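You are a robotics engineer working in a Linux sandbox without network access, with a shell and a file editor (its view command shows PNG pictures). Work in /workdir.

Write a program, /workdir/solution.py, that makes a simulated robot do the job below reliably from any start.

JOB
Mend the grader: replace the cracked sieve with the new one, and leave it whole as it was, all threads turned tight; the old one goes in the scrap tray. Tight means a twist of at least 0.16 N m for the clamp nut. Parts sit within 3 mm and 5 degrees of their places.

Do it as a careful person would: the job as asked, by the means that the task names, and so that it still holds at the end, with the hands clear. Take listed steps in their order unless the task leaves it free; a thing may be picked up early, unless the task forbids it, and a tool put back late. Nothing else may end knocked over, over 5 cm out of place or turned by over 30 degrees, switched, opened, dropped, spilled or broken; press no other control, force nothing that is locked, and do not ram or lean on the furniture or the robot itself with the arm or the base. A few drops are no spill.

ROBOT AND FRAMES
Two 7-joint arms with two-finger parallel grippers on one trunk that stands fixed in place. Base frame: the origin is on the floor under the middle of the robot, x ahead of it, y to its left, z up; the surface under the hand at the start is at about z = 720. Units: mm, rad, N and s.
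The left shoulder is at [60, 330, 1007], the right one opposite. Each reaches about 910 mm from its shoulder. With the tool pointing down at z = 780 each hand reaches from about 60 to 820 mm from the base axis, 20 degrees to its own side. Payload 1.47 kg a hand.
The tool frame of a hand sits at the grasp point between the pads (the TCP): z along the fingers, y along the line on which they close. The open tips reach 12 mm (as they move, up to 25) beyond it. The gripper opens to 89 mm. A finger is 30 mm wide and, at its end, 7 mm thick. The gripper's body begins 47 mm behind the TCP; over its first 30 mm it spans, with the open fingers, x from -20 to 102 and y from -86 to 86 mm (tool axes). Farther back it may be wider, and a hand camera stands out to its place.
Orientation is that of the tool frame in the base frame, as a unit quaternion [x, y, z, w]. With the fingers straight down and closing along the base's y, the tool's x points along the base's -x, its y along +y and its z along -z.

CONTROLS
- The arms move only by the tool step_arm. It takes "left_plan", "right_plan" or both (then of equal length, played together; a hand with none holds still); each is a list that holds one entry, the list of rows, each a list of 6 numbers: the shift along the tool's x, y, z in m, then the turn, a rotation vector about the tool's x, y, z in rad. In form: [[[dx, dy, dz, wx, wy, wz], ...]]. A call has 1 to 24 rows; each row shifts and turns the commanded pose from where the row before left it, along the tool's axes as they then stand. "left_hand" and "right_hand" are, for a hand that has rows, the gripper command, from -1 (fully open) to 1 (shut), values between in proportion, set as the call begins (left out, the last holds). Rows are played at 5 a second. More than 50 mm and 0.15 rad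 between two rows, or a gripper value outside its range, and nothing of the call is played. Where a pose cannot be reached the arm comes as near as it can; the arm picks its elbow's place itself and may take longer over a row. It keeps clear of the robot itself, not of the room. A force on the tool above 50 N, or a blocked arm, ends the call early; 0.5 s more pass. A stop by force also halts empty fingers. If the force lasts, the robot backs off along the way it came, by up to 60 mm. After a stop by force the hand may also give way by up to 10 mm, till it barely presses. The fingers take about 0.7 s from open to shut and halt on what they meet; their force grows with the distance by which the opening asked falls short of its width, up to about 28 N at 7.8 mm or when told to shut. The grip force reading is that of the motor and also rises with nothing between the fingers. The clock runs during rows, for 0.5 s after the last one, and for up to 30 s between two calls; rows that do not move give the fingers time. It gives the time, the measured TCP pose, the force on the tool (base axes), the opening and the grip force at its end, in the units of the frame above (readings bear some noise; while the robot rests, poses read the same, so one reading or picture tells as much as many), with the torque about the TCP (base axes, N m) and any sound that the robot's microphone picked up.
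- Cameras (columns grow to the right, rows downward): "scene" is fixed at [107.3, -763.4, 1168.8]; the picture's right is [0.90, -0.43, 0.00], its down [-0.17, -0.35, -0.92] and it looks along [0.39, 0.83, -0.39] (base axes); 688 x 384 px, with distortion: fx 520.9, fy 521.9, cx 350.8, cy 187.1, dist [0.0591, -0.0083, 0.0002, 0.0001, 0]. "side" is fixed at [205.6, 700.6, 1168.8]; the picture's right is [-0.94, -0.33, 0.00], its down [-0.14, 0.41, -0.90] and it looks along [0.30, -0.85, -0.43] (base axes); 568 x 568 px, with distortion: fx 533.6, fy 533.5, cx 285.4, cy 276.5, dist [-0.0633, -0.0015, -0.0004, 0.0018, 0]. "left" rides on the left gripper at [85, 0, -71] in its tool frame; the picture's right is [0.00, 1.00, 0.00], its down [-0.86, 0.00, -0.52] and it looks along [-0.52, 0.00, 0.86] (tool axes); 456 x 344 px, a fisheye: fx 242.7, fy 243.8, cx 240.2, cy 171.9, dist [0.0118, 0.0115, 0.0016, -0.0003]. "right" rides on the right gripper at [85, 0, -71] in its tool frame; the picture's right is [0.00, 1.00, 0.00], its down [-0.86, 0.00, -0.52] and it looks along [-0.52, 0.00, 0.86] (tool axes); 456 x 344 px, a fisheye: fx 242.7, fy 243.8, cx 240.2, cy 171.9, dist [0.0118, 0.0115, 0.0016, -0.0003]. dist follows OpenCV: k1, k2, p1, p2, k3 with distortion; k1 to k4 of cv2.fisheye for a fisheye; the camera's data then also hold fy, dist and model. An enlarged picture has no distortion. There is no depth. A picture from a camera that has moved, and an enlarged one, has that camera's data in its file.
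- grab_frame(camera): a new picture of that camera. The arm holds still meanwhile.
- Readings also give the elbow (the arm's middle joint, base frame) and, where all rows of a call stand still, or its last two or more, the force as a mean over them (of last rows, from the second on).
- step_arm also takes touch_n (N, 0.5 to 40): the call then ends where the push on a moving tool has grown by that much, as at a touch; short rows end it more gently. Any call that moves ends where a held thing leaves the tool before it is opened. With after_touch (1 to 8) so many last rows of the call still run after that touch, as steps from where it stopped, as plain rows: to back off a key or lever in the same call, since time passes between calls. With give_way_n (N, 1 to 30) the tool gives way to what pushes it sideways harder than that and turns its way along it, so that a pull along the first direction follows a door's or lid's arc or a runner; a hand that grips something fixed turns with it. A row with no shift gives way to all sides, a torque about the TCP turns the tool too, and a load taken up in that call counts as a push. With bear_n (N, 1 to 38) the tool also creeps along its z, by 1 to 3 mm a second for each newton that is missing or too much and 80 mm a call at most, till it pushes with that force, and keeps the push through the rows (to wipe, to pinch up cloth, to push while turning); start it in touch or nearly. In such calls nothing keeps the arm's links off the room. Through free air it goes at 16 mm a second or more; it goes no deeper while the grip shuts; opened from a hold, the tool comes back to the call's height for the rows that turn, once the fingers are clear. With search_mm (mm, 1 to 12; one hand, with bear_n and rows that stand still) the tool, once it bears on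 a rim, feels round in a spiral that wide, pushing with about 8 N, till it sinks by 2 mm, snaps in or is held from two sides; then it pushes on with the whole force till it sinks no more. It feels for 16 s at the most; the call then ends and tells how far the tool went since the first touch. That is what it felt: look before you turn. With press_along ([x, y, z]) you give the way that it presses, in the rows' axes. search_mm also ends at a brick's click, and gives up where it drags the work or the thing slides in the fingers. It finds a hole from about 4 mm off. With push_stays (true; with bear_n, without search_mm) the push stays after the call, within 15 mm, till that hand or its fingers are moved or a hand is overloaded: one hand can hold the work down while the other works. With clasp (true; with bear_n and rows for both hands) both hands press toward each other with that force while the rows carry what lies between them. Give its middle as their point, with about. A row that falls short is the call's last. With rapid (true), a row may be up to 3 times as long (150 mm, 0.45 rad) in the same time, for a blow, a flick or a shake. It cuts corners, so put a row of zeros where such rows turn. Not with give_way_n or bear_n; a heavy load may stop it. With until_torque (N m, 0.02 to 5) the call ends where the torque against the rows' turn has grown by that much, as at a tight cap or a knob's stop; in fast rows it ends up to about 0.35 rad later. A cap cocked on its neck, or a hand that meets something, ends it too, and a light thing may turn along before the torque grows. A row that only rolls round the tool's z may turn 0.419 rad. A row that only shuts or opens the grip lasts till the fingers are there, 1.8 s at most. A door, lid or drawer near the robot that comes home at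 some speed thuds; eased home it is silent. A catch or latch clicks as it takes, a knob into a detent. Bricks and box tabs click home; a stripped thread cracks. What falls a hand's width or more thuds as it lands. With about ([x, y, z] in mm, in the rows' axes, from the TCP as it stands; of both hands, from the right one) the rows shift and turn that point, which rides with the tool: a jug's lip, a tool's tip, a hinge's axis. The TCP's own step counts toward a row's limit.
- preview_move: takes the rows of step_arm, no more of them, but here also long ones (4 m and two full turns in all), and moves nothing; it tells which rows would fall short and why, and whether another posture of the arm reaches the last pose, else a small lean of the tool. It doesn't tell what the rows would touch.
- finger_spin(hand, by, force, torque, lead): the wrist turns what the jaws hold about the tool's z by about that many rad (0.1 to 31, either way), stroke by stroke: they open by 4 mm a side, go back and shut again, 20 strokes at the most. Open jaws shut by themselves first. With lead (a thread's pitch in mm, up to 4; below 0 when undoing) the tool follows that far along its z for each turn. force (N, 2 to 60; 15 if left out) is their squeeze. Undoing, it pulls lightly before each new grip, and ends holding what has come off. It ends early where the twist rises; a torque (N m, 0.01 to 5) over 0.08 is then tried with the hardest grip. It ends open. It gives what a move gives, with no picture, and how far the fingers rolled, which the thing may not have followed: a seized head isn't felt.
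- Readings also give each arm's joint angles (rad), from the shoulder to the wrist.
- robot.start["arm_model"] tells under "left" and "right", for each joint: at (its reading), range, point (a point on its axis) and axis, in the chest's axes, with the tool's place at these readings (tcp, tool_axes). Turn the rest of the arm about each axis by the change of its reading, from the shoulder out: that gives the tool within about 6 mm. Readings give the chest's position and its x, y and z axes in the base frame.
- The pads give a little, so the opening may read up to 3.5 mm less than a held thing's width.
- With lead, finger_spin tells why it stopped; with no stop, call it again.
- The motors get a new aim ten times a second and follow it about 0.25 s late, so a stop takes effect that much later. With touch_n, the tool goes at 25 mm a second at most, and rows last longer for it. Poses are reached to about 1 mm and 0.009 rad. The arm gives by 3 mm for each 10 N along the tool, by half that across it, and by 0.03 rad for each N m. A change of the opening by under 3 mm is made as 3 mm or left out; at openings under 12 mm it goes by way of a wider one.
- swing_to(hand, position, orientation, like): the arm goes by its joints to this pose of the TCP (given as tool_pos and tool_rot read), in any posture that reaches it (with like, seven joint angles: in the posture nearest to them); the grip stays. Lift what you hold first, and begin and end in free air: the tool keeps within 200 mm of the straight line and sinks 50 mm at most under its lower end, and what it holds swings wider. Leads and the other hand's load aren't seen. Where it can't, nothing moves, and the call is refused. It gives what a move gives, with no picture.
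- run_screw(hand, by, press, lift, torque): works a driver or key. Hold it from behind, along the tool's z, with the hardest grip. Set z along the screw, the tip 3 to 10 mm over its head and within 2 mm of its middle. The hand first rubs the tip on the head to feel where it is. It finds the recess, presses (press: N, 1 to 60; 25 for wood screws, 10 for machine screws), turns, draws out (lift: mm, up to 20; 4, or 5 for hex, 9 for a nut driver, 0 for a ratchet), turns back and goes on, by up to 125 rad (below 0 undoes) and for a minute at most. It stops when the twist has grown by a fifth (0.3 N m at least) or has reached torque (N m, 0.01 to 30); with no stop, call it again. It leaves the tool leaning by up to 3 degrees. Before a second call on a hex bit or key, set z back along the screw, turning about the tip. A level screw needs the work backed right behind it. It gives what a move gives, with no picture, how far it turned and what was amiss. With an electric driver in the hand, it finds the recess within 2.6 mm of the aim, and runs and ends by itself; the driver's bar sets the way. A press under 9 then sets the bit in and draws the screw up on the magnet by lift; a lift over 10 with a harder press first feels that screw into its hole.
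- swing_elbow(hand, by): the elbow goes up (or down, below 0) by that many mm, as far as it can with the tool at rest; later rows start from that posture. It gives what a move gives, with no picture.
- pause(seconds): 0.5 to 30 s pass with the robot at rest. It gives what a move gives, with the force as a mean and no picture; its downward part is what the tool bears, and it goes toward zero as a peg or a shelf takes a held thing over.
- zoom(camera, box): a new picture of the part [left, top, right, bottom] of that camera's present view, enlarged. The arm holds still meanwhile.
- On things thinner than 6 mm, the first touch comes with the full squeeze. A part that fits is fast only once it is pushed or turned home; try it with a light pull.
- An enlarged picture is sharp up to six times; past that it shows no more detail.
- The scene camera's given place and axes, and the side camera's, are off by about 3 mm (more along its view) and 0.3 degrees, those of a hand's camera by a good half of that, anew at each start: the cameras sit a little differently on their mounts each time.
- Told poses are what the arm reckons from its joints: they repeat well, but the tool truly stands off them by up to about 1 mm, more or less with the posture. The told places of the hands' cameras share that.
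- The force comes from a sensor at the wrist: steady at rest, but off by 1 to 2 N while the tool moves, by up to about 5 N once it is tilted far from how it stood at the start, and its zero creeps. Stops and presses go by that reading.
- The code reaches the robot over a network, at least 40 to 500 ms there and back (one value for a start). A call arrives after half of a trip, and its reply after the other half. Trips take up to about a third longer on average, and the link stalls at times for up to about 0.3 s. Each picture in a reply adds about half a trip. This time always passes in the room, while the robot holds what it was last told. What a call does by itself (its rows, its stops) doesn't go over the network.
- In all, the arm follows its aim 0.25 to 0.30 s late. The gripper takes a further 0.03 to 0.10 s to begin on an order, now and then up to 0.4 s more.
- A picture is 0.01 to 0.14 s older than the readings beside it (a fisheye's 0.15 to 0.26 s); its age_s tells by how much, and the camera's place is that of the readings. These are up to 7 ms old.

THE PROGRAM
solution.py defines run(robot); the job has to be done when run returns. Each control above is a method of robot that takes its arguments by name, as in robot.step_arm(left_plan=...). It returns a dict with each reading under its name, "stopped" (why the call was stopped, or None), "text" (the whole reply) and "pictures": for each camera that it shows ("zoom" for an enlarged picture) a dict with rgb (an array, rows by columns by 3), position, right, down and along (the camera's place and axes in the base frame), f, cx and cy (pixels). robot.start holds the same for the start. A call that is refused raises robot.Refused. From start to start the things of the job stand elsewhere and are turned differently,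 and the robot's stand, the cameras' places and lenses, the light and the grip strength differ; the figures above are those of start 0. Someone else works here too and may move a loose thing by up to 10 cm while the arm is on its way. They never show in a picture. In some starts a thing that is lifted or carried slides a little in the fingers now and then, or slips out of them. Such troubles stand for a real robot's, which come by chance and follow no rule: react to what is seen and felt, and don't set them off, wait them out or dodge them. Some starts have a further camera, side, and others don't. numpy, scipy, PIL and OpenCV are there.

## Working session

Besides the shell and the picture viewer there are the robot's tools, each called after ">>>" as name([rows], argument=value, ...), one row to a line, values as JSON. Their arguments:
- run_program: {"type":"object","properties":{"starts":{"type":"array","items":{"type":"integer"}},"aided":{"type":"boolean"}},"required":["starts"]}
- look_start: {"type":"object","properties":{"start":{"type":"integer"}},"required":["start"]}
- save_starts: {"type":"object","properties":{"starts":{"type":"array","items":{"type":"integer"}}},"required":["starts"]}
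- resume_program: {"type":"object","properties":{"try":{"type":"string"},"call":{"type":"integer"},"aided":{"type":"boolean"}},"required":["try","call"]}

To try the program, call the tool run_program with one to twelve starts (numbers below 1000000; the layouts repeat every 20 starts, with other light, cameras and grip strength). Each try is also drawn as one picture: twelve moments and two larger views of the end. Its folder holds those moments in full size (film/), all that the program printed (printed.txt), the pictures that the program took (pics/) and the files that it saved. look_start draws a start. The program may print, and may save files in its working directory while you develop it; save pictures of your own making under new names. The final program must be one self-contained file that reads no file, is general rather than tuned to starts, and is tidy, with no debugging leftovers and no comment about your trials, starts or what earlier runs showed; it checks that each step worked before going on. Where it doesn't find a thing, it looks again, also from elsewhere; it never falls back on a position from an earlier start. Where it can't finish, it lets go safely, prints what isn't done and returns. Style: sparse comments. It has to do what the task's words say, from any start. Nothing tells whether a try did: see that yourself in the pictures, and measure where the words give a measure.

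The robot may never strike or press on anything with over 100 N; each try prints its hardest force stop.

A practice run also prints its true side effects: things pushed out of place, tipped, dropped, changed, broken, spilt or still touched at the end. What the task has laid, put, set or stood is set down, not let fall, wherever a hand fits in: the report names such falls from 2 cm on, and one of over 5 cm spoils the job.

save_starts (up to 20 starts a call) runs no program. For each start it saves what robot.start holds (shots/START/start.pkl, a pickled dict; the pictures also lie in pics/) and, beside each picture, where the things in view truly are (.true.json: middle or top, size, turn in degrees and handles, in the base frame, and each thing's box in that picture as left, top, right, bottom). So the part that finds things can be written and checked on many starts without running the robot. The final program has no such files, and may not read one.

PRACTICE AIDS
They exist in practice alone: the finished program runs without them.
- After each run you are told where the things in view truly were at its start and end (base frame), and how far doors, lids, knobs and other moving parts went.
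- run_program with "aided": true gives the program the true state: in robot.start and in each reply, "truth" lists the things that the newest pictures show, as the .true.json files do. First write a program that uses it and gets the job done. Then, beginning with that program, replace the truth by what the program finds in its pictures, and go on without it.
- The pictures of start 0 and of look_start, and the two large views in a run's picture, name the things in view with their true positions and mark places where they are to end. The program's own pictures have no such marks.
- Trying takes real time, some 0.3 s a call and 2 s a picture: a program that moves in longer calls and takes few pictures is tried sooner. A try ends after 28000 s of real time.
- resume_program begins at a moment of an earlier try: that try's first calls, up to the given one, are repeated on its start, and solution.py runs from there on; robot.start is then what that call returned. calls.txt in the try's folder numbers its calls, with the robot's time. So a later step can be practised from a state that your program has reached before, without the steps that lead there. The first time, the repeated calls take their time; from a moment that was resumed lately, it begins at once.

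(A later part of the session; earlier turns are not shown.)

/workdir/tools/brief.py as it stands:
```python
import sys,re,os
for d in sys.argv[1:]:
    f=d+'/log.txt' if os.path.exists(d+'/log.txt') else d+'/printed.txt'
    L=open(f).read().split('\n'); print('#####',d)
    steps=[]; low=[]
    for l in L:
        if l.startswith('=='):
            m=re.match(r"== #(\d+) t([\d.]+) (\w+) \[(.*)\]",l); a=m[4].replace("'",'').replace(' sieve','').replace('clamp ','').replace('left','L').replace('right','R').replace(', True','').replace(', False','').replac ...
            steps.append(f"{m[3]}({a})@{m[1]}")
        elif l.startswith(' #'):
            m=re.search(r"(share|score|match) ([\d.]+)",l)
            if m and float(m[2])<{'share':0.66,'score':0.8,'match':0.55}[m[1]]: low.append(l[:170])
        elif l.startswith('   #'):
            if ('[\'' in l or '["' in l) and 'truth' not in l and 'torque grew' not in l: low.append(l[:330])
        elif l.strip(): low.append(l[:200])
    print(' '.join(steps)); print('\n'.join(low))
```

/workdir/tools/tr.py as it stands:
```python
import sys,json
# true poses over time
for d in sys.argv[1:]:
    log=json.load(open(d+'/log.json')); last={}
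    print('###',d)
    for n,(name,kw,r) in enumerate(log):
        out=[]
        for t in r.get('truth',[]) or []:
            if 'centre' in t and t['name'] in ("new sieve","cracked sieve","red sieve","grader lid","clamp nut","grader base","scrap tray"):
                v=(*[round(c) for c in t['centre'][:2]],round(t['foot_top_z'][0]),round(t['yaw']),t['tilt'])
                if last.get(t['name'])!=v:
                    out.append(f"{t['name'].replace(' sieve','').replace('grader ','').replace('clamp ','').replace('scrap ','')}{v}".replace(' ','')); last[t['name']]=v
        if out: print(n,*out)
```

>>> run_program(starts=[301,302,308,309,310,313,315,316,317,331,339,347], aided=true)

```text
start 301: the program ran to its end; ended at 599 s after 321 calls; force stops 0; side effects: none; picture: runs/030_start301/film.png
truly, at the start (base frame, mm): green sieve middle [607.0, 50.0, 759.0], turned -90.0 degrees; blue sieve middle [607.0, 50.0, 780.0], turned -90.0 degrees; new sieve middle [506.0, -111.0, 733.0], turned -163.0 degrees; red sieve middle [607.0, 50.0, 822.0], turned -90.0 degrees; grader lid middle [607.0, 50.0, 844.0], turned -90.0 degrees; clamp nut middle [607.0, 50.0, 869.0], turned -90.0 degrees; cracked sieve middle [607.0, 50.0, 801.0], turned -90.0 degrees; scrap tray top [706.0, 242.0, 724.0], turned -87.0 degrees; red plug middle [494.0, -296.0, 726.0], turned 0.0 degrees; blue plug middle [588.0, -324.0, 726.0], turned 0.0 degrees; black plug middle [447.0, -406.0, 726.0], turned 0.0 degrees; grader base middle [607.0, 50.0, 795.0], turned -90.0 degrees; green plug middle [541.0, -497.0, 726.0], turned 0.0 degrees
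truly, at the end (base frame, mm): green sieve middle [607.0, 50.0, 759.0], turned -90.0 degrees; blue sieve middle [607.0, 50.0, 780.0], turned -90.0 degrees; new sieve middle [607.0, 50.0, 801.0], turned -88.0 degrees; red sieve middle [607.0, 49.0, 822.0], turned -90.0 degrees; grader lid middle [607.0, 49.0, 844.0], turned -89.0 degrees; clamp nut middle [607.0, 50.0, 868.0], turned 43.0 degrees; cracked sieve middle [708.0, 244.0, 737.0], turned -70.0 degrees; scrap tray top [706.0, 242.0, 724.0], turned -87.0 degrees; black plug middle [447.0, -406.0, 726.0], turned 0.0 degrees; red plug middle [494.0, -296.0, 726.0], turned 0.0 degrees; thumb nut middle [547.0, 480.0, 728.0], turned -90.0 degrees; green plug middle [541.0, -497.0, 726.0], turned 0.0 degrees; thumb nut middle [547.0, 560.0, 728.0], turned -90.0 degrees; blue plug middle [588.0, -324.0, 726.0], turned 0.0 degrees; spindle middle [697.0, 475.0, 765.0], turned -90.0 degrees
The grader is mended.

start 302: the program ran to its end; ended at 708 s after 320 calls; force stops 0; side effects: none; picture: runs/030_start302/film.png
truly, at the start (base frame, mm): green sieve middle [557.0, -100.0, 759.0], turned -90.0 degrees; blue sieve middle [557.0, -100.0, 780.0], turned -90.0 degrees; new sieve middle [539.0, -283.0, 733.0], turned 38.0 degrees; red sieve middle [557.0, -100.0, 822.0], turned -90.0 degrees; grader lid middle [557.0, -100.0, 844.0], turned -90.0 degrees; clamp nut middle [557.0, -100.0, 869.0], turned -90.0 degrees; cracked sieve middle [557.0, -100.0, 801.0], turned -90.0 degrees; scrap tray top [594.0, 114.0, 724.0], turned -55.0 degrees; scrap tray middle [594.0, 114.0, 737.0], turned -55.0 degrees; thumb nut middle [497.0, 330.0, 728.0], turned -90.0 degrees; spindle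 middle [647.0, 325.0, 765.0], turned -90.0 degrees; thumb nut middle [497.0, 410.0, 728.0], turned -90.0 degrees; grader base middle [557.0, -100.0, 795.0], turned -90.0 degrees; die block middle [647.0, 365.0, 738.0], turned -90.0 degrees; cup die middle [647.0, 410.0, 756.0], turned -90.0 degrees; red plug middle [444.0, -446.0, 726.0], turned 0.0 degrees
truly, at the end (base frame, mm): green sieve middle [557.0, -100.0, 759.0], turned -90.0 degrees; blue sieve middle [557.0, -100.0, 780.0], turned -90.0 degrees; new sieve middle [558.0, -99.0, 801.0], turned -91.0 degrees; red sieve middle [558.0, -100.0, 822.0], turned -90.0 degrees; grader lid middle [558.0, -100.0, 844.0], turned -90.0 degrees; clamp nut middle [557.0, -100.0, 868.0], turned 40.0 degrees; cracked sieve middle [598.0, 116.0, 737.0], turned -72.0 degrees; scrap tray top [594.0, 114.0, 724.0], turned -55.0 degrees; red plug middle [444.0, -446.0, 726.0], turned 0.0 degrees; black plug middle [397.0, -556.0, 726.0], turned 0.0 degrees; thumb nut middle [497.0, 410.0, 728.0], turned -90.0 degrees; thumb nut middle [497.0, 330.0, 728.0], turned -90.0 degrees; blue plug middle [538.0, -474.0, 726.0], turned 0.0 degrees; green plug middle [491.0, -647.0, 726.0], turned 0.0 degrees; spindle middle [647.0, 325.0, 765.0], turned -90.0 degrees; cup die middle [647.0, 410.0, 756.0], turned -90.0 degrees
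The grader is mended.

start 308: the program ran to its end; ended at 652 s after 339 calls; force stops 0; side effects: none; picture: runs/030_start308/film.png
truly, at the start (base frame, mm): green sieve middle [507.0, 50.0, 759.0], turned -90.0 degrees; blue sieve middle [507.0, 50.0, 780.0], turned -90.0 degrees; new sieve middle [513.0, -142.0, 733.0], turned 142.0 degrees; red sieve middle [507.0, 50.0, 822.0], turned -90.0 degrees; grader lid middle [507.0, 50.0, 844.0], turned -90.0 degrees; clamp nut middle [507.0, 50.0, 869.0], turned -90.0 degrees; cracked sieve middle [507.0, 50.0, 801.0], turned -90.0 degrees; scrap tray top [536.0, 288.0, 724.0], turned -69.0 degrees; grader base middle [507.0, 50.0, 795.0], turned -90.0 degrees; scrap tray middle [536.0, 288.0, 737.0], turned -69.0 degrees; red plug middle [394.0, -296.0, 726.0], turned 0.0 degrees; blue plug middle [488.0, -324.0, 726.0], turned 0.0 degrees; spindle middle [597.0, 475.0, 765.0], turned -90.0 degrees; thumb nut middle [447.0, 480.0, 728.0], turned -90.0 degrees; leaflet middle [828.0, -14.0, 853.0], turned -76.0 degrees
truly, at the end (base frame, mm): green sieve middle [507.0, 50.0, 759.0], turned -90.0 degrees; blue sieve middle [507.0, 50.0, 780.0], turned -90.0 degrees; new sieve middle [507.0, 49.0, 801.0], turned -91.0 degrees; red sieve middle [507.0, 50.0, 822.0], turned -91.0 degrees; grader lid middle [507.0, 50.0, 844.0], turned -89.0 degrees; clamp nut middle [507.0, 50.0, 868.0], turned 31.0 degrees; cracked sieve middle [537.0, 290.0, 737.0], turned -64.0 degrees; scrap tray top [536.0, 288.0, 724.0], turned -69.0 degrees; black plug middle [347.0, -406.0, 726.0], turned 0.0 degrees; thumb nut middle [447.0, 480.0, 728.0], turned -90.0 degrees; green plug middle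 [441.0, -497.0, 726.0], turned 0.0 degrees; red plug middle [394.0, -296.0, 726.0], turned 0.0 degrees; thumb nut middle [447.0, 560.0, 728.0], turned -90.0 degrees; blue plug middle [488.0, -324.0, 726.0], turned 0.0 degrees; spindle middle [597.0, 475.0, 765.0], turned -90.0 degrees; scrap tray middle [536.0, 288.0, 737.0], turned -69.0 degrees
Looking again: the red sieve has left the fingers.
The grader is mended.

start 309: the program ran to its end; ended at 682 s after 327 calls; force stops 0; side effects: none; picture: runs/030_start309/film.png
truly, at the start (base frame, mm): green sieve middle [607.0, -50.0, 759.0], turned -90.0 degrees; blue sieve middle [607.0, -50.0, 780.0], turned -90.0 degrees; new sieve middle [528.0, -236.0, 733.0], turned -33.0 degrees; red sieve middle [607.0, -50.0, 822.0], turned -90.0 degrees; grader lid middle [607.0, -50.0, 844.0], turned -90.0 degrees; clamp nut middle [607.0, -50.0, 869.0], turned -90.0 degrees; cracked sieve middle [607.0, -50.0, 801.0], turned -90.0 degrees; scrap tray top [654.0, 194.0, 724.0], turned -53.0 degrees; red plug middle [494.0, -396.0, 726.0], turned 0.0 degrees; grader base middle [607.0, -50.0, 795.0], turned -90.0 degrees; blue plug middle [588.0, -424.0, 726.0], turned 0.0 degrees; black plug middle [447.0, -506.0, 726.0], turned 0.0 degrees
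truly, at the end (base frame, mm): green sieve middle [607.0, -50.0, 759.0], turned -90.0 degrees; blue sieve middle [607.0, -50.0, 780.0], turned -90.0 degrees; new sieve middle [607.0, -51.0, 801.0], turned -90.0 degrees; red sieve middle [608.0, -50.0, 822.0], turned -90.0 degrees; grader lid middle [607.0, -51.0, 844.0], turned -95.0 degrees; clamp nut middle [607.0, -50.0, 868.0], turned 53.0 degrees; cracked sieve middle [657.0, 196.0, 737.0], turned -73.0 degrees; scrap tray top [654.0, 194.0, 724.0], turned -53.0 degrees; black plug middle [447.0, -506.0, 726.0], turned 0.0 degrees; red plug middle [494.0, -396.0, 726.0], turned 0.0 degrees; thumb nut middle [547.0, 460.0, 728.0], turned -90.0 degrees; thumb nut middle [547.0, 380.0, 728.0], turned -90.0 degrees; blue plug middle [588.0, -424.0, 726.0], turned 0.0 degrees; green plug middle [541.0, -597.0, 726.0], turned 0.0 degrees; spindle middle [697.0, 375.0, 765.0], turned -90.0 degrees; cup die middle [697.0, 460.0, 756.0], turned -90.0 degrees
Looking again: the red sieve is not where it was.
The grader is mended.

start 310: the program ran to its end; ended at 617 s after 318 calls; force stops 0; side effects: none; picture: runs/030_start310/film.png
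truly, at the start (base frame, mm): green sieve middle [507.0, 50.0, 759.0], turned -90.0 degrees; blue sieve middle [507.0, 50.0, 780.0], turned -90.0 degrees; new sieve middle [508.0, -163.0, 733.0], turned 131.0 degrees; red sieve middle [507.0, 50.0, 822.0], turned -90.0 degrees; grader lid middle [507.0, 50.0, 844.0], turned -90.0 degrees; clamp nut middle [507.0, 50.0, 869.0], turned -90.0 degrees; cracked sieve middle [507.0, 50.0, 801.0], turned -90.0 degrees; scrap tray top [497.0, 294.0, 724.0], turned -126.0 degrees; grader base middle [507.0, 50.0, 795.0], turned -90.0 degrees; red plug middle [394.0, -296.0, 726.0], turned 0.0 degrees; blue plug middle [488.0, -324.0, 726.0], turned 0.0 degrees; scrap tray middle [497.0, 294.0, 737.0], turned -126.0 degrees; black plug middle [347.0, -406.0, 726.0], turned 0.0 degrees; spindle middle [597.0, 475.0, 765.0], turned -90.0 degrees
truly, at the end (base frame, mm): green sieve middle [507.0, 50.0, 759.0], turned -90.0 degrees; blue sieve middle [507.0, 50.0, 780.0], turned -90.0 degrees; new sieve middle [507.0, 50.0, 801.0], turned -90.0 degrees; red sieve middle [507.0, 50.0, 822.0], turned -90.0 degrees; grader lid middle [507.0, 50.0, 844.0], turned -90.0 degrees; clamp nut middle [507.0, 50.0, 868.0], turned 9.0 degrees; cracked sieve middle [500.0, 293.0, 737.0], turned -80.0 degrees; scrap tray top [497.0, 294.0, 724.0], turned -126.0 degrees; black plug middle [347.0, -406.0, 726.0], turned 0.0 degrees; thumb nut middle [447.0, 480.0, 728.0], turned -90.0 degrees; green plug middle [441.0, -496.0, 726.0], turned 0.0 degrees; red plug middle [394.0, -296.0, 726.0], turned 0.0 degrees; thumb nut middle [447.0, 560.0, 728.0], turned -90.0 degrees; blue plug middle [488.0, -324.0, 726.0], turned 0.0 degrees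; spindle middle [597.0, 475.0, 765.0], turned -90.0 degrees; scrap tray middle [497.0, 294.0, 737.0], turned -126.0 degrees
The grader is mended.

start 313: the program ran to its end; ended at 798 s after 382 calls; force stops 0; side effects: none; picture: runs/030_start313/film.png
truly, at the start (base frame, mm): green sieve middle [557.0, 0.0, 759.0], turned -90.0 degrees; blue sieve middle [557.0, 0.0, 780.0], turned -90.0 degrees; new sieve middle [466.0, -209.0, 733.0], turned -142.0 degrees; red sieve middle [557.0, 0.0, 822.0], turned -90.0 degrees; grader lid middle [557.0, 0.0, 844.0], turned -90.0 degrees; clamp nut middle [557.0, 0.0, 869.0], turned -90.0 degrees; cracked sieve middle [557.0, 0.0, 801.0], turned -90.0 degrees; scrap tray top [506.0, 197.0, 724.0], turned -102.0 degrees; scrap tray middle [506.0, 197.0, 737.0], turned -102.0 degrees; red plug middle [444.0, -346.0, 726.0], turned 0.0 degrees; grader base middle [557.0, 0.0, 795.0], turned -90.0 degrees; blue plug middle [538.0, -374.0, 726.0], turned 0.0 degrees; thumb nut middle [497.0, 430.0, 728.0], turned -90.0 degrees; spindle middle [647.0, 425.0, 765.0], turned -90.0 degrees; black plug middle [397.0, -456.0, 726.0], turned 0.0 degrees
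truly, at the end (base frame, mm): green sieve middle [557.0, 0.0, 759.0], turned -90.0 degrees; blue sieve middle [557.0, -1.0, 780.0], turned -90.0 degrees; new sieve middle [557.0, 0.0, 801.0], turned -88.0 degrees; red sieve middle [558.0, 0.0, 822.0], turned -89.0 degrees; grader lid middle [558.0, 0.0, 844.0], turned -94.0 degrees; clamp nut middle [557.0, 0.0, 868.0], turned -7.0 degrees; cracked sieve middle [507.0, 198.0, 737.0], turned -99.0 degrees; scrap tray top [506.0, 197.0, 724.0], turned -102.0 degrees; black plug middle [397.0, -456.0, 726.0], turned 0.0 degrees; red plug middle [444.0, -346.0, 726.0], turned 0.0 degrees; thumb nut middle [497.0, 430.0, 728.0], turned -90.0 degrees; thumb nut middle [497.0, 510.0, 728.0], turned -90.0 degrees; green plug middle [491.0, -547.0, 726.0], turned 0.0 degrees; blue plug middle [538.0, -374.0, 726.0], turned 0.0 degrees; spindle middle [647.0, 425.0, 765.0], turned -90.0 degrees; scrap tray middle [506.0, 197.0, 737.0], turned -102.0 degrees
Looking again: the cracked sieve has left the fingers.
Looking again: the lid has left the fingers.
Looking again: the lid is not where it was.
Looking again: the lid has left the fingers.
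The grader is mended.

start 315: the program ran to its end; ended at 699 s after 331 calls; force stops 0; side effects: none; picture: runs/030_start315/film.png
truly, at the start (base frame, mm): green sieve middle [557.0, -100.0, 759.0], turned -90.0 degrees; blue sieve middle [557.0, -100.0, 780.0], turned -90.0 degrees; new sieve middle [510.0, -298.0, 733.0], turned -124.0 degrees; red sieve middle [557.0, -100.0, 822.0], turned -90.0 degrees; grader lid middle [557.0, -100.0, 844.0], turned -90.0 degrees; clamp nut middle [557.0, -100.0, 869.0], turned -90.0 degrees; cracked sieve middle [557.0, -100.0, 801.0], turned -90.0 degrees; scrap tray top [539.0, 141.0, 724.0], turned -70.0 degrees; scrap tray middle [539.0, 141.0, 737.0], turned -70.0 degrees; thumb nut middle [497.0, 330.0, 728.0], turned -90.0 degrees; grader base middle [557.0, -100.0, 795.0], turned -90.0 degrees; spindle middle [647.0, 325.0, 765.0], turned -90.0 degrees; red plug middle [444.0, -446.0, 726.0], turned 0.0 degrees; thumb nut middle [497.0, 410.0, 728.0], turned -90.0 degrees; die block middle [647.0, 365.0, 738.0], turned -90.0 degrees; blue plug middle [538.0, -474.0, 726.0], turned 0.0 degrees
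truly, at the end (base frame, mm): green sieve middle [557.0, -101.0, 759.0], turned -89.0 degrees; blue sieve middle [557.0, -100.0, 780.0], turned -89.0 degrees; new sieve middle [557.0, -100.0, 801.0], turned -89.0 degrees; red sieve middle [557.0, -101.0, 822.0], turned -90.0 degrees; grader lid middle [556.0, -100.0, 844.0], turned -92.0 degrees; clamp nut middle [557.0, -101.0, 868.0], turned 46.0 degrees; cracked sieve middle [543.0, 142.0, 737.0], turned -89.0 degrees; scrap tray top [539.0, 141.0, 724.0], turned -70.0 degrees; red plug middle [444.0, -446.0, 726.0], turned 0.0 degrees; black plug middle [397.0, -556.0, 726.0], turned 0.0 degrees; thumb nut middle [497.0, 410.0, 728.0], turned -90.0 degrees; thumb nut middle [497.0, 330.0, 728.0], turned -90.0 degrees; blue plug middle [538.0, -474.0, 726.0], turned 0.0 degrees; green plug middle [491.0, -647.0, 726.0], turned 0.0 degrees; spindle middle [647.0, 325.0, 765.0], turned -90.0 degrees; cup die middle [647.0, 410.0, 756.0], turned -90.0 degrees
The grader is mended.

start 316: the program ran to its end; ended at 597 s after 284 calls; force stops 0; side effects: none; picture: runs/030_start316/film.png
truly, at the start (base frame, mm): green sieve middle [507.0, -50.0, 759.0], turned -90.0 degrees; blue sieve middle [507.0, -50.0, 780.0], turned -90.0 degrees; new sieve middle [595.0, -231.0, 733.0], turned 118.0 degrees; red sieve middle [507.0, -50.0, 822.0], turned -90.0 degrees; grader lid middle [507.0, -50.0, 844.0], turned -90.0 degrees; clamp nut middle [507.0, -50.0, 869.0], turned -90.0 degrees; cracked sieve middle [507.0, -50.0, 801.0], turned -90.0 degrees; scrap tray top [519.0, 187.0, 724.0], turned -77.0 degrees; blue plug middle [488.0, -424.0, 726.0], turned 0.0 degrees; red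 plug middle [394.0, -396.0, 726.0], turned 0.0 degrees; grader base middle [507.0, -50.0, 795.0], turned -90.0 degrees; black plug middle [347.0, -506.0, 726.0], turned 0.0 degrees; scrap tray middle [519.0, 187.0, 737.0], turned -77.0 degrees; green plug middle [441.0, -597.0, 726.0], turned 0.0 degrees
truly, at the end (base frame, mm): green sieve middle [507.0, -50.0, 759.0], turned -90.0 degrees; blue sieve middle [507.0, -49.0, 780.0], turned -90.0 degrees; new sieve middle [560.0, -153.0, 740.0], turned -45.0 degrees; red sieve middle [376.0, 30.0, 733.0], turned -72.0 degrees; grader lid middle [388.0, -136.0, 734.0], turned -66.0 degrees; clamp nut middle [476.0, -253.0, 730.0], turned -76.0 degrees; cracked sieve middle [521.0, 189.0, 737.0], turned -68.0 degrees; scrap tray top [519.0, 187.0, 724.0], turned -77.0 degrees; grader base middle [507.0, -50.0, 795.0], turned -90.0 degrees; thumb nut middle [447.0, 460.0, 728.0], turned -90.0 degrees; thumb nut middle [447.0, 380.0, 728.0], turned -90.0 degrees; leaflet middle [829.0, 33.0, 853.0], turned -91.0 degrees; blue plug middle [488.0, -424.0, 726.0], turned 0.0 degrees; spindle middle [597.0, 375.0, 765.0], turned -90.0 degrees; red plug middle [394.0, -396.0, 726.0], turned 0.0 degrees; cup die middle [597.0, 460.0, 756.0], turned -90.0 degrees
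Looking again: the cracked sieve has left the fingers.
Looking again: the new sieve has left the fingers.
Looking again: the new sieve is not where it was.
Looking again: the new sieve is not where it was.
Looking again: the new sieve is not where it was.
Looking again: the new sieve is not where it was.
Looking again: the new sieve is not where it was.
Looking again: the new sieve is not where it was.
Looking again: the new sieve is not where it was.
Looking again: the new sieve is not where it was.
Looking again: the new sieve is not where it was.
Looking again: the new sieve is not where it was.
Looking again: the new sieve is not where it was.
Stopped: the new sieve could not be brought to the post.
Not done: new sieve to the post, red sieve to the post, lid to the post, clamp nut to the post

start 317: the program ran to its end; ended at 599 s after 330 calls; force stops 0; side effects: none; picture: runs/030_start317/film.png
truly, at the start (base frame, mm): green sieve middle [607.0, -100.0, 759.0], turned -90.0 degrees; blue sieve middle [607.0, -100.0, 780.0], turned -90.0 degrees; new sieve middle [610.0, -300.0, 733.0], turned -29.0 degrees; red sieve middle [607.0, -100.0, 822.0], turned -90.0 degrees; grader lid middle [607.0, -100.0, 844.0], turned -90.0 degrees; clamp nut middle [607.0, -100.0, 869.0], turned -90.0 degrees; cracked sieve middle [607.0, -100.0, 801.0], turned -90.0 degrees; scrap tray top [560.0, 170.0, 724.0], turned -77.0 degrees; scrap tray middle [560.0, 170.0, 737.0], turned -77.0 degrees; thumb nut middle [547.0, 330.0, 728.0], turned -90.0 degrees; grader base middle [607.0, -100.0, 795.0], turned -90.0 degrees; red plug middle [494.0, -446.0, 726.0], turned 0.0 degrees; spindle middle [697.0, 325.0, 765.0], turned -90.0 degrees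; thumb nut middle [547.0, 410.0, 728.0], turned -90.0 degrees; blue plug middle [588.0, -474.0, 726.0], turned 0.0 degrees; die block middle [697.0, 365.0, 738.0], turned -90.0 degrees
truly, at the end (base frame, mm): green sieve middle [607.0, -100.0, 759.0], turned -90.0 degrees; blue sieve middle [607.0, -100.0, 780.0], turned -90.0 degrees; new sieve middle [607.0, -100.0, 801.0], turned -90.0 degrees; red sieve middle [607.0, -100.0, 822.0], turned -90.0 degrees; grader lid middle [607.0, -100.0, 844.0], turned -91.0 degrees; clamp nut middle [607.0, -100.0, 868.0], turned 42.0 degrees; cracked sieve middle [562.0, 170.0, 737.0], turned 6.0 degrees; scrap tray top [560.0, 170.0, 724.0], turned -77.0 degrees; red plug middle [494.0, -446.0, 726.0], turned 0.0 degrees; black plug middle [447.0, -556.0, 726.0], turned 0.0 degrees; thumb nut middle [547.0, 410.0, 728.0], turned -90.0 degrees; thumb nut middle [547.0, 330.0, 728.0], turned -90.0 degrees; blue plug middle [588.0, -474.0, 726.0], turned 0.0 degrees; green plug middle [541.0, -647.0, 726.0], turned 0.0 degrees; spindle middle [697.0, 325.0, 765.0], turned -90.0 degrees; cup die middle [697.0, 410.0, 756.0], turned -90.0 degrees
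The grader is mended.

start 331: the program ran to its end; ended at 634 s after 320 calls; force stops 0; side effects: none; picture: runs/030_start331/film.png
truly, at the start (base frame, mm): green sieve middle [507.0, 0.0, 759.0], turned -90.0 degrees; blue sieve middle [507.0, 0.0, 780.0], turned -90.0 degrees; new sieve middle [438.0, -189.0, 733.0], turned 100.0 degrees; red sieve middle [507.0, 0.0, 822.0], turned -90.0 degrees; grader lid middle [507.0, 0.0, 844.0], turned -90.0 degrees; clamp nut middle [507.0, 0.0, 869.0], turned -90.0 degrees; cracked sieve middle [507.0, 0.0, 801.0], turned -90.0 degrees; scrap tray top [560.0, 235.0, 724.0], turned -50.0 degrees; red plug middle [394.0, -346.0, 726.0], turned 0.0 degrees; grader base middle [507.0, 0.0, 795.0], turned -90.0 degrees; blue plug middle [488.0, -374.0, 726.0], turned 0.0 degrees; black plug middle [347.0, -456.0, 726.0], turned 0.0 degrees; scrap tray middle [560.0, 235.0, 737.0], turned -50.0 degrees
truly, at the end (base frame, mm): green sieve middle [507.0, 0.0, 759.0], turned -90.0 degrees; blue sieve middle [507.0, 1.0, 780.0], turned -90.0 degrees; new sieve middle [507.0, 0.0, 801.0], turned -89.0 degrees; red sieve middle [507.0, 1.0, 822.0], turned -90.0 degrees; grader lid middle [508.0, 0.0, 844.0], turned -90.0 degrees; clamp nut middle [507.0, 0.0, 868.0], turned 29.0 degrees; cracked sieve middle [563.0, 238.0, 737.0], turned -65.0 degrees; scrap tray top [560.0, 235.0, 724.0], turned -50.0 degrees; black plug middle [347.0, -456.0, 726.0], turned 0.0 degrees; red plug middle [394.0, -346.0, 726.0], turned 0.0 degrees; thumb nut middle [447.0, 430.0, 728.0], turned -90.0 degrees; thumb nut middle [447.0, 510.0, 728.0], turned -90.0 degrees; green plug middle [441.0, -547.0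, 726.0], turned 0.0 degrees; blue plug middle [488.0, -374.0, 726.0], turned 0.0 degrees; spindle middle [597.0, 425.0, 765.0], turned -90.0 degrees; cup die middle [597.0, 510.0, 756.0], turned -90.0 degrees
The grader is mended.

start 339: the program ran to its end; ended at 700 s after 343 calls; force stops 0; side effects: none; picture: runs/030_start339/film.png
truly, at the start (base frame, mm): green sieve middle [507.0, -50.0, 759.0], turned -90.0 degrees; blue sieve middle [507.0, -50.0, 780.0], turned -90.0 degrees; new sieve middle [440.0, -228.0, 733.0], turned 122.0 degrees; red sieve middle [507.0, -50.0, 822.0], turned -90.0 degrees; grader lid middle [507.0, -50.0, 844.0], turned -90.0 degrees; clamp nut middle [507.0, -50.0, 869.0], turned -90.0 degrees; cracked sieve middle [507.0, -50.0, 801.0], turned -90.0 degrees; scrap tray top [427.0, 127.0, 724.0], turned -94.0 degrees; scrap tray middle [427.0, 127.0, 737.0], turned -94.0 degrees; red plug middle [394.0, -396.0, 726.0], turned 0.0 degrees; spindle middle [597.0, 375.0, 765.0], turned -90.0 degrees; thumb nut middle [447.0, 380.0, 728.0], turned -90.0 degrees; grader base middle [507.0, -50.0, 795.0], turned -90.0 degrees; blue plug middle [488.0, -424.0, 726.0], turned 0.0 degrees; black plug middle [347.0, -506.0, 726.0], turned 0.0 degrees; die block middle [597.0, 415.0, 738.0], turned -90.0 degrees
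truly, at the end (base frame, mm): green sieve middle [507.0, -50.0, 759.0], turned -90.0 degrees; blue sieve middle [507.0, -50.0, 780.0], turned -90.0 degrees; new sieve middle [507.0, -50.0, 801.0], turned -90.0 degrees; red sieve middle [508.0, -50.0, 822.0], turned -90.0 degrees; grader lid middle [508.0, -50.0, 844.0], turned -89.0 degrees; clamp nut middle [507.0, -50.0, 868.0], turned 48.0 degrees; cracked sieve middle [432.0, 127.0, 737.0], turned -69.0 degrees; scrap tray top [427.0, 127.0, 724.0], turned -94.0 degrees; red plug middle [394.0, -396.0, 726.0], turned 0.0 degrees; black plug middle [347.0, -506.0, 726.0], turned 0.0 degrees; thumb nut middle [447.0, 460.0, 728.0], turned -90.0 degrees; thumb nut middle [447.0, 380.0, 728.0], turned -90.0 degrees; blue plug middle [488.0, -424.0, 726.0], turned 0.0 degrees; green plug middle [441.0, -597.0, 726.0], turned 0.0 degrees; spindle middle [597.0, 375.0, 765.0], turned -90.0 degrees; cup die middle [597.0, 460.0, 756.0], turned -90.0 degrees
Looking again: the lid is not where it was.
The grader is mended.

start 347: the program ran to its end; ended at 641 s after 334 calls; force stops 0; side effects: none; picture: runs/030_start347/film.png
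truly, at the start (base frame, mm): green sieve middle [507.0, 0.0, 759.0], turned -90.0 degrees; blue sieve middle [507.0, 0.0, 780.0], turned -90.0 degrees; new sieve middle [543.0, -207.0, 733.0], turned -109.0 degrees; red sieve middle [507.0, 0.0, 822.0], turned -90.0 degrees; grader lid middle [507.0, 0.0, 844.0], turned -90.0 degrees; clamp nut middle [507.0, 0.0, 869.0], turned -90.0 degrees; cracked sieve middle [507.0, 0.0, 801.0], turned -90.0 degrees; scrap tray top [619.0, 234.0, 724.0], turned -72.0 degrees; red plug middle [394.0, -346.0, 726.0], turned 0.0 degrees; grader base middle [507.0, 0.0, 795.0], turned -90.0 degrees; blue plug middle [488.0, -374.0, 726.0], turned 0.0 degrees; black plug middle [347.0, -456.0, 726.0], turned 0.0 degrees
truly, at the end (base frame, mm): green sieve middle [507.0, 0.0, 759.0], turned -90.0 degrees; blue sieve middle [507.0, 0.0, 780.0], turned -90.0 degrees; new sieve middle [506.0, 0.0, 801.0], turned -87.0 degrees; red sieve middle [507.0, -1.0, 822.0], turned -90.0 degrees; grader lid middle [507.0, 0.0, 844.0], turned -90.0 degrees; clamp nut middle [507.0, 0.0, 868.0], turned 49.0 degrees; cracked sieve middle [621.0, 237.0, 737.0], turned -64.0 degrees; scrap tray top [619.0, 234.0, 724.0], turned -72.0 degrees; black plug middle [347.0, -456.0, 726.0], turned 0.0 degrees; red plug middle [394.0, -346.0, 726.0], turned 0.0 degrees; thumb nut middle [447.0, 430.0, 728.0], turned -90.0 degrees; thumb nut middle [447.0, 510.0, 728.0], turned -90.0 degrees; green plug middle [441.0, -547.0, 726.0], turned 0.0 degrees; blue plug middle [488.0, -374.0, 726.0], turned 0.0 degrees; spindle middle [597.0, 425.0, 765.0], turned -90.0 degrees; cup die middle [597.0, 510.0, 756.0], turned -90.0 degrees
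The grader is mended.
```

```bash
cd /workdir; python tools/tr.py runs/030_start316 | tail -32 | cut -c1-160; grep -n -B6 -A22 "new sieve has left" runs/030_start316/log.txt | cut -c1-170
```

```text
109 lid(507,-51,830,-90,0)
110 lid(507,-51,837,-90,0)
111 lid(507,-51,878,-90,0)
112 lid(389,-137,884,-66,0)
113 lid(388,-136,763,-66,0)
115 lid(388,-136,763,-66,1)
116 lid(389,-136,729,-66,1)
117 lid(388,-136,720,-66,1)
118 lid(388,-136,720,-66,0)
128 red(508,-50,809,-89,0)
129 red(507,-51,816,-89,0)
130 red(507,-50,878,-89,0)
131 red(507,-50,889,-89,0)
132 red(376,28,887,-73,1)
133 red(376,30,764,-73,1)
135 red(377,29,765,-73,0)
136 red(377,29,730,-73,0)
137 red(376,30,720,-72,0)
152 cracked(507,-50,795,-90,0)
153 cracked(507,-50,788,-92,0)
168 cracked(507,-50,795,-92,0)
169 cracked(507,-50,878,-92,0)
170 cracked(522,189,896,-64,0)
171 cracked(522,188,896,-64,0)
172 cracked(521,189,770,-68,1)
174 cracked(521,190,770,-68,1)
175 cracked(521,190,733,-68,0)
176 cracked(521,189,724,-68,0)
190 new(595,-230,720,118,0)
191 new(595,-231,887,118,0)
192 new(560,-153,717,-45,8)
193 new(560,-153,718,-45,8)
241- #189 best_fit YELLOW [597.08 -232.21 720.57 | -0.4 -0.2 118.0] -> [595.35 -232.07 720.58 | -0.4 -0.2 118.0] share 0.98
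242- #189 hole_yaw 118.0 match 0.86
243-   #190 t360.4 r 1r {'right_hand': 1.0} p[595.6, -232.0, 753.6] F[-0.4, 0.2, -0.1] T-0.02 o18.9 j-2.107  
244-== #190 t360.4 mount ['right', 'new sieve']
245-   #191 t363.0 r 10r {} p[595.0, -232.1, 920.2] F[-0.1, 0.3, -1.2] T-0.01 o18.9 j-2.173  
246-   #192 t368.2 r 24r {} p[520.0, -80.8, 917.5] F[0.1, 0.0, -0.3] T-0.01 o0.0 j1.114 STOP ['stopped in row 24 (right hand): the held thing left the tool; the commanded
247:Looking again: the new sieve has left the fingers.
248-== #192 t368.2 let_go []
249-   #193 t369.5 r 1r {'right_hand': 0.09909909909909909} p[519.9, -80.8, 917.5] F[0.0, 0.1, -0.2] T-0.01 o40.0 j1.112  
250-== #193 t369.5 find ['new sieve']
251-   #194 t374.9 r 24r {} p[460.3, -80.9, 953.4] F[-0.2, 0.4, -0.3] T-0.02 o40.0 j-1.983  
252-   #195 t377.0 r 7r {} p[449.3, -80.6, 960.1] F[-0.1, 0.2, -0.2] T-0.02 o40.0 j-2.58  
253- #196 seek YELLOW span 130 -> [566.20 -154.82 720.21 | 0.0 0.0 0.0] score 0.99
254- #196 seek YELLOW span 20 -> [526.23 -50.51 788.21 | 0.0 0.0 0.0] score 0.16
255-   #197 t379.4 r 7r {} p[530.8, -155.4, 934.7] F[-0.1, 0.5, -0.2] T-0.01 o40.0 j-2.672  
256- #198 seek YELLOW span 15 -> [562.20 -152.82 720.21 | 0.0 0.0 0.0] score 1.00
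257-== #198 t379.4 take ['right', 'new sieve', True]
258-   #199 t385.1 r 24r {} p[556.9, -152.6, 922.7] F[0.1, 0.3, -0.5] T-0.01 o40.0 j0.457  
259-   #200 t387.1 r 7r {} p[562.1, -153.0, 920.4] F[-0.1, 0.2, -0.3] T-0.01 o40.0 j1.037  
260-   #201 t389.4 r 8r {} p[561.3, -152.9, 785.1] F[-0.1, 0.3, -0.3] T-0.01 o40.0 j1.019  
261-   #202 t390.4 r 1r {'right_hand': -0.08108108108108114} p[561.3, -153.0, 785.1] F[0.0, 0.1, -0.1] T-0.01 o48.1 j1.019  
262- #203 seek YELLOW span 14 -> [558.20 -152.82 720.21 | 0.0 0.0 0.0] score 0.69
263- #203 best_fit YELLOW [558.20 -152.82 720.21 | 0.0 0.0 -54.9] -> [555.53 -154.63 720.94 | -0.4 0.1 -54.9] share 0.36
264-Looking again: the new sieve is not where it was.
265-== #203 t390.4 let_go []
266-   #204 t393.0 r 8r {} p[561.9, -152.8, 920.9] F[-0.3, 0.2, -0.4] T-0.01 o48.1 j1.038  
267-== #204 t393.0 find ['new sieve']
268-   #205 t398.4 r 24r {} p[505.4, -152.7, 953.6] F[0.1, 0.1, -0.3] T-0.02 o48.1 j-1.976  
269-   #206 t400.7 r 8r {} p[492.0, -152.6, 961.6] F[0.1, 0.2, -0.5] T-0.01 o48.1 j-2.686  
```

```bash
cd /workdir; python tools/tr.py runs/030_start309 runs/030_start313 | grep -E "###|lid" | sed -E 's/(new|red|cracked|nut|base|tray)\([^)]*\)//g' | tr '\n' ' ' | cut -c1-3000; echo; python tools/brief.py runs/030_start309 runs/030_start313 runs/030_start315 | grep -v NUT | cut -c1-900
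```

```text
### runs/030_start309 0   lid(607,-50,830,-90,0)    72  lid(608,-50,830,-90,0) 109 lid(607,-51,830,-90,0) 110 lid(607,-51,837,-90,0) 111 lid(607,-51,879,-90,0) 112 lid(477,29,885,-77,0) 113 lid(476,30,764,-76,0) 114 lid(477,30,765,-77,0) 115 lid(476,30,765,-77,1) 116 lid(477,31,729,-77,1) 117 lid(477,30,720,-77,0) 227 lid(477,30,884,-80,0) 228 lid(606,-52,883,-94,1) 229 lid(606,-52,883,-94,0) 230 lid(607,-51,874,-95,0) 231 lid(608,-51,857,-95,0) 232 lid(607,-51,840,-95,0) 233 lid(607,-51,830,-95,0) 251 lid(607,-50,830,-95,0)  260 lid(607,-51,830,-95,0) ### runs/030_start313 0   lid(557,0,830,-90,0)     50  lid(557,-1,830,-90,0) 107 lid(557,0,830,-90,0) 108 lid(557,0,837,-90,0) 109 lid(556,0,878,-90,0) 110 lid(425,-72,884,-104,0) 111 lid(424,-72,764,-104,0) 113 lid(425,-73,764,-104,0) 114 lid(425,-73,731,-104,0) 115 lid(426,-73,720,-104,0) 239 lid(426,-74,720,-104,0) 240 lid(427,-81,720,-104,0) 248 lid(436,-149,720,-104,0) 265 lid(437,-149,720,-105,0) 266 lid(437,-149,720,-108,0) 279 lid(438,-149,720,-108,0) 280 lid(437,-149,883,-108,0) 281 lid(558,0,883,-94,0) 283 lid(557,0,873,-94,0) 284 lid(558,0,857,-94,0) 285 lid(558,0,840,-94,1) 286 lid(558,0,830,-94,0) 318 lid(557,0,830,-94,0) 344 lid(558,0,830,-94,0)  

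##### runs/030_start309
find(scrap tray)@8 find(new)@8 calibrate(L)@8 calibrate(R)@21 take(R.nut)@30 unscrew(R)@40 lifts_off(R)@83 park(R.nut)@92 take(R.lid)@101 park(R.lid)@111 take(R.red)@120 park(R.red)@130 take(L.cracked)@140 scrap(L.cracked)@153 take(R.new)@163 mount(R.new)@174 seat(R.new)@181 take(R.red)@187 let_go()@192 find(red)@193 take(R.red)@197 mount(R.red)@205 seat(R.red)@210 take(R.lid)@216 mount(R.lid)@226 seat(R.lid)@231 take(R.nut)@236 mount(R.nut)@246 screw_on(R)@251 tighten(R.1.1.0.3)@296 tighten(R.0.25.0.4)@302 tighten(R.0.25.0.4)@308 tighten(R.0.3.0.25)@314 inspect()@323
 #192 seek RED span 14 -> [482.75 -114.48 719.75 | 0.0 0.0 0.0] score 0.12
 #192 best_fit RED [482.75 -114.48 719.75 | -0.1 -0.3 -0.5] -> [479.70 -116.79 720.26 | -0.4 1.0 -0.5] share 0.35
Looking again: the red sieve is not where it was.
The grader is mended.
##### runs/030_start313
find(scrap tray)@8 find(new)@8 calibrate(R)@8 calibrate(L)@20 take(L.nut)@28 unscrew(L)@38 lifts_off(L)@81 park(L.nut)@90 take(L.lid)@99 park(L.lid)@109 take(R.red)@118 park(R.red)@130 take(L.cracked)@141 let_go()@151 find(cracked)@153 take(L.cracked)@155 scrap(L.cracked)@165 take(R.new)@175 mount(R.new)@188 seat(R.new)@193 take(R.red)@199 mount(R.red)@210 seat(R.red)@221 take(L.lid)@227 mount(L.lid)@239 let_go()@240 find(lid)@242 take(L.lid)@245 let_go()@250 find(lid)@251 take(R.lid)@256 mount(R.lid)@265 let_go()@266 find(lid)@268 take(R.lid)@270 mount(R.lid)@279 seat(R.lid)@284 take(R.nut)@289 mount(R.nut)@299 screw_on(R)@304 tighten(R.1.1.0.3)@349 tighten(R.0.25.0.4)@355 tighten(R.0.25.0.4)@361 tighten(R.0.3.0.25)@367 inspect()@376
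Looking again: the cracked sieve has left the fingers.
 #155 seek YELLOW span 130 -> [488.79 -103.55 719.92 | 0.0 0.0 0.0] score 0.08
   #240 t498.6 l 10r {} p[425.0, -73.3, 851.0] F[-0.3, 0.2, -0.1] T0.01 o0.0 j-2.014 STOP ['stopped in row 5 (left hand): the held thing left the tool; the commanded pose is now the measured one']
Looking again: the lid has left the fingers.
 #250 seek LID span 14 -> [428.89 -80.71 719.92 | 0.0 0.0 0.0] score 0.00
 #250 best_fit LID [428.89 -80.71 719.92 | 0.0 0.0 -13.9] -> [433.73 -76.48 722.94 | 1.8 -0.5 -13.9] share 0.37
Looking again: the lid is not where it was.
   #266 t552.1 r 10r {} p[436.1, -149.8, 850.3] F[-0.3, -0.3, -0.6] T-0.01 o0.0 j-1.414 STOP ['stopped in row 5 (right hand): the held thing left the tool; the commanded pose is now the measured one']
Looking again: the lid has left the fingers.
The grader is mended.
##### runs/030_start315
find(scrap tray)@7 find(new)@7 calibrate(L)@7 calibrate(R)@20 take(R.nut)@30 unscrew(R)@40 lifts_off(R)@83 park(R.nut)@92 take(R.lid)@102 park(R.lid)@113 take(R.red)@122 park(R.red)@132 take(L.cracked)@142 scrap(L.cracked)@154 take(R.new)@164 mount(R.new)@175 seat(R.new)@185 take(R.red)@191 mount(R.red)@201 seat(R.red)@206 take(R.lid)@212 mount(R.lid)@222 seat(R.lid)@232 take(R.nut)@237 mount(R.nut)@248 screw_on(R)@254 tighten(R.1.1.0.3)@299 tighten(R.0.25.0.4)@305 tighten(R.0.25.0.4)@311 tighten(R.0.3.0.25)@317 inspect()@326
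 #230 best_fit LID [558.73 -101.58 883.97 | -0.3 -0.0 -0.0] -> [558.88 -101.67 883.98 | -0.5 -0.1 -0.0] share 0.65
The grader is mended.
```

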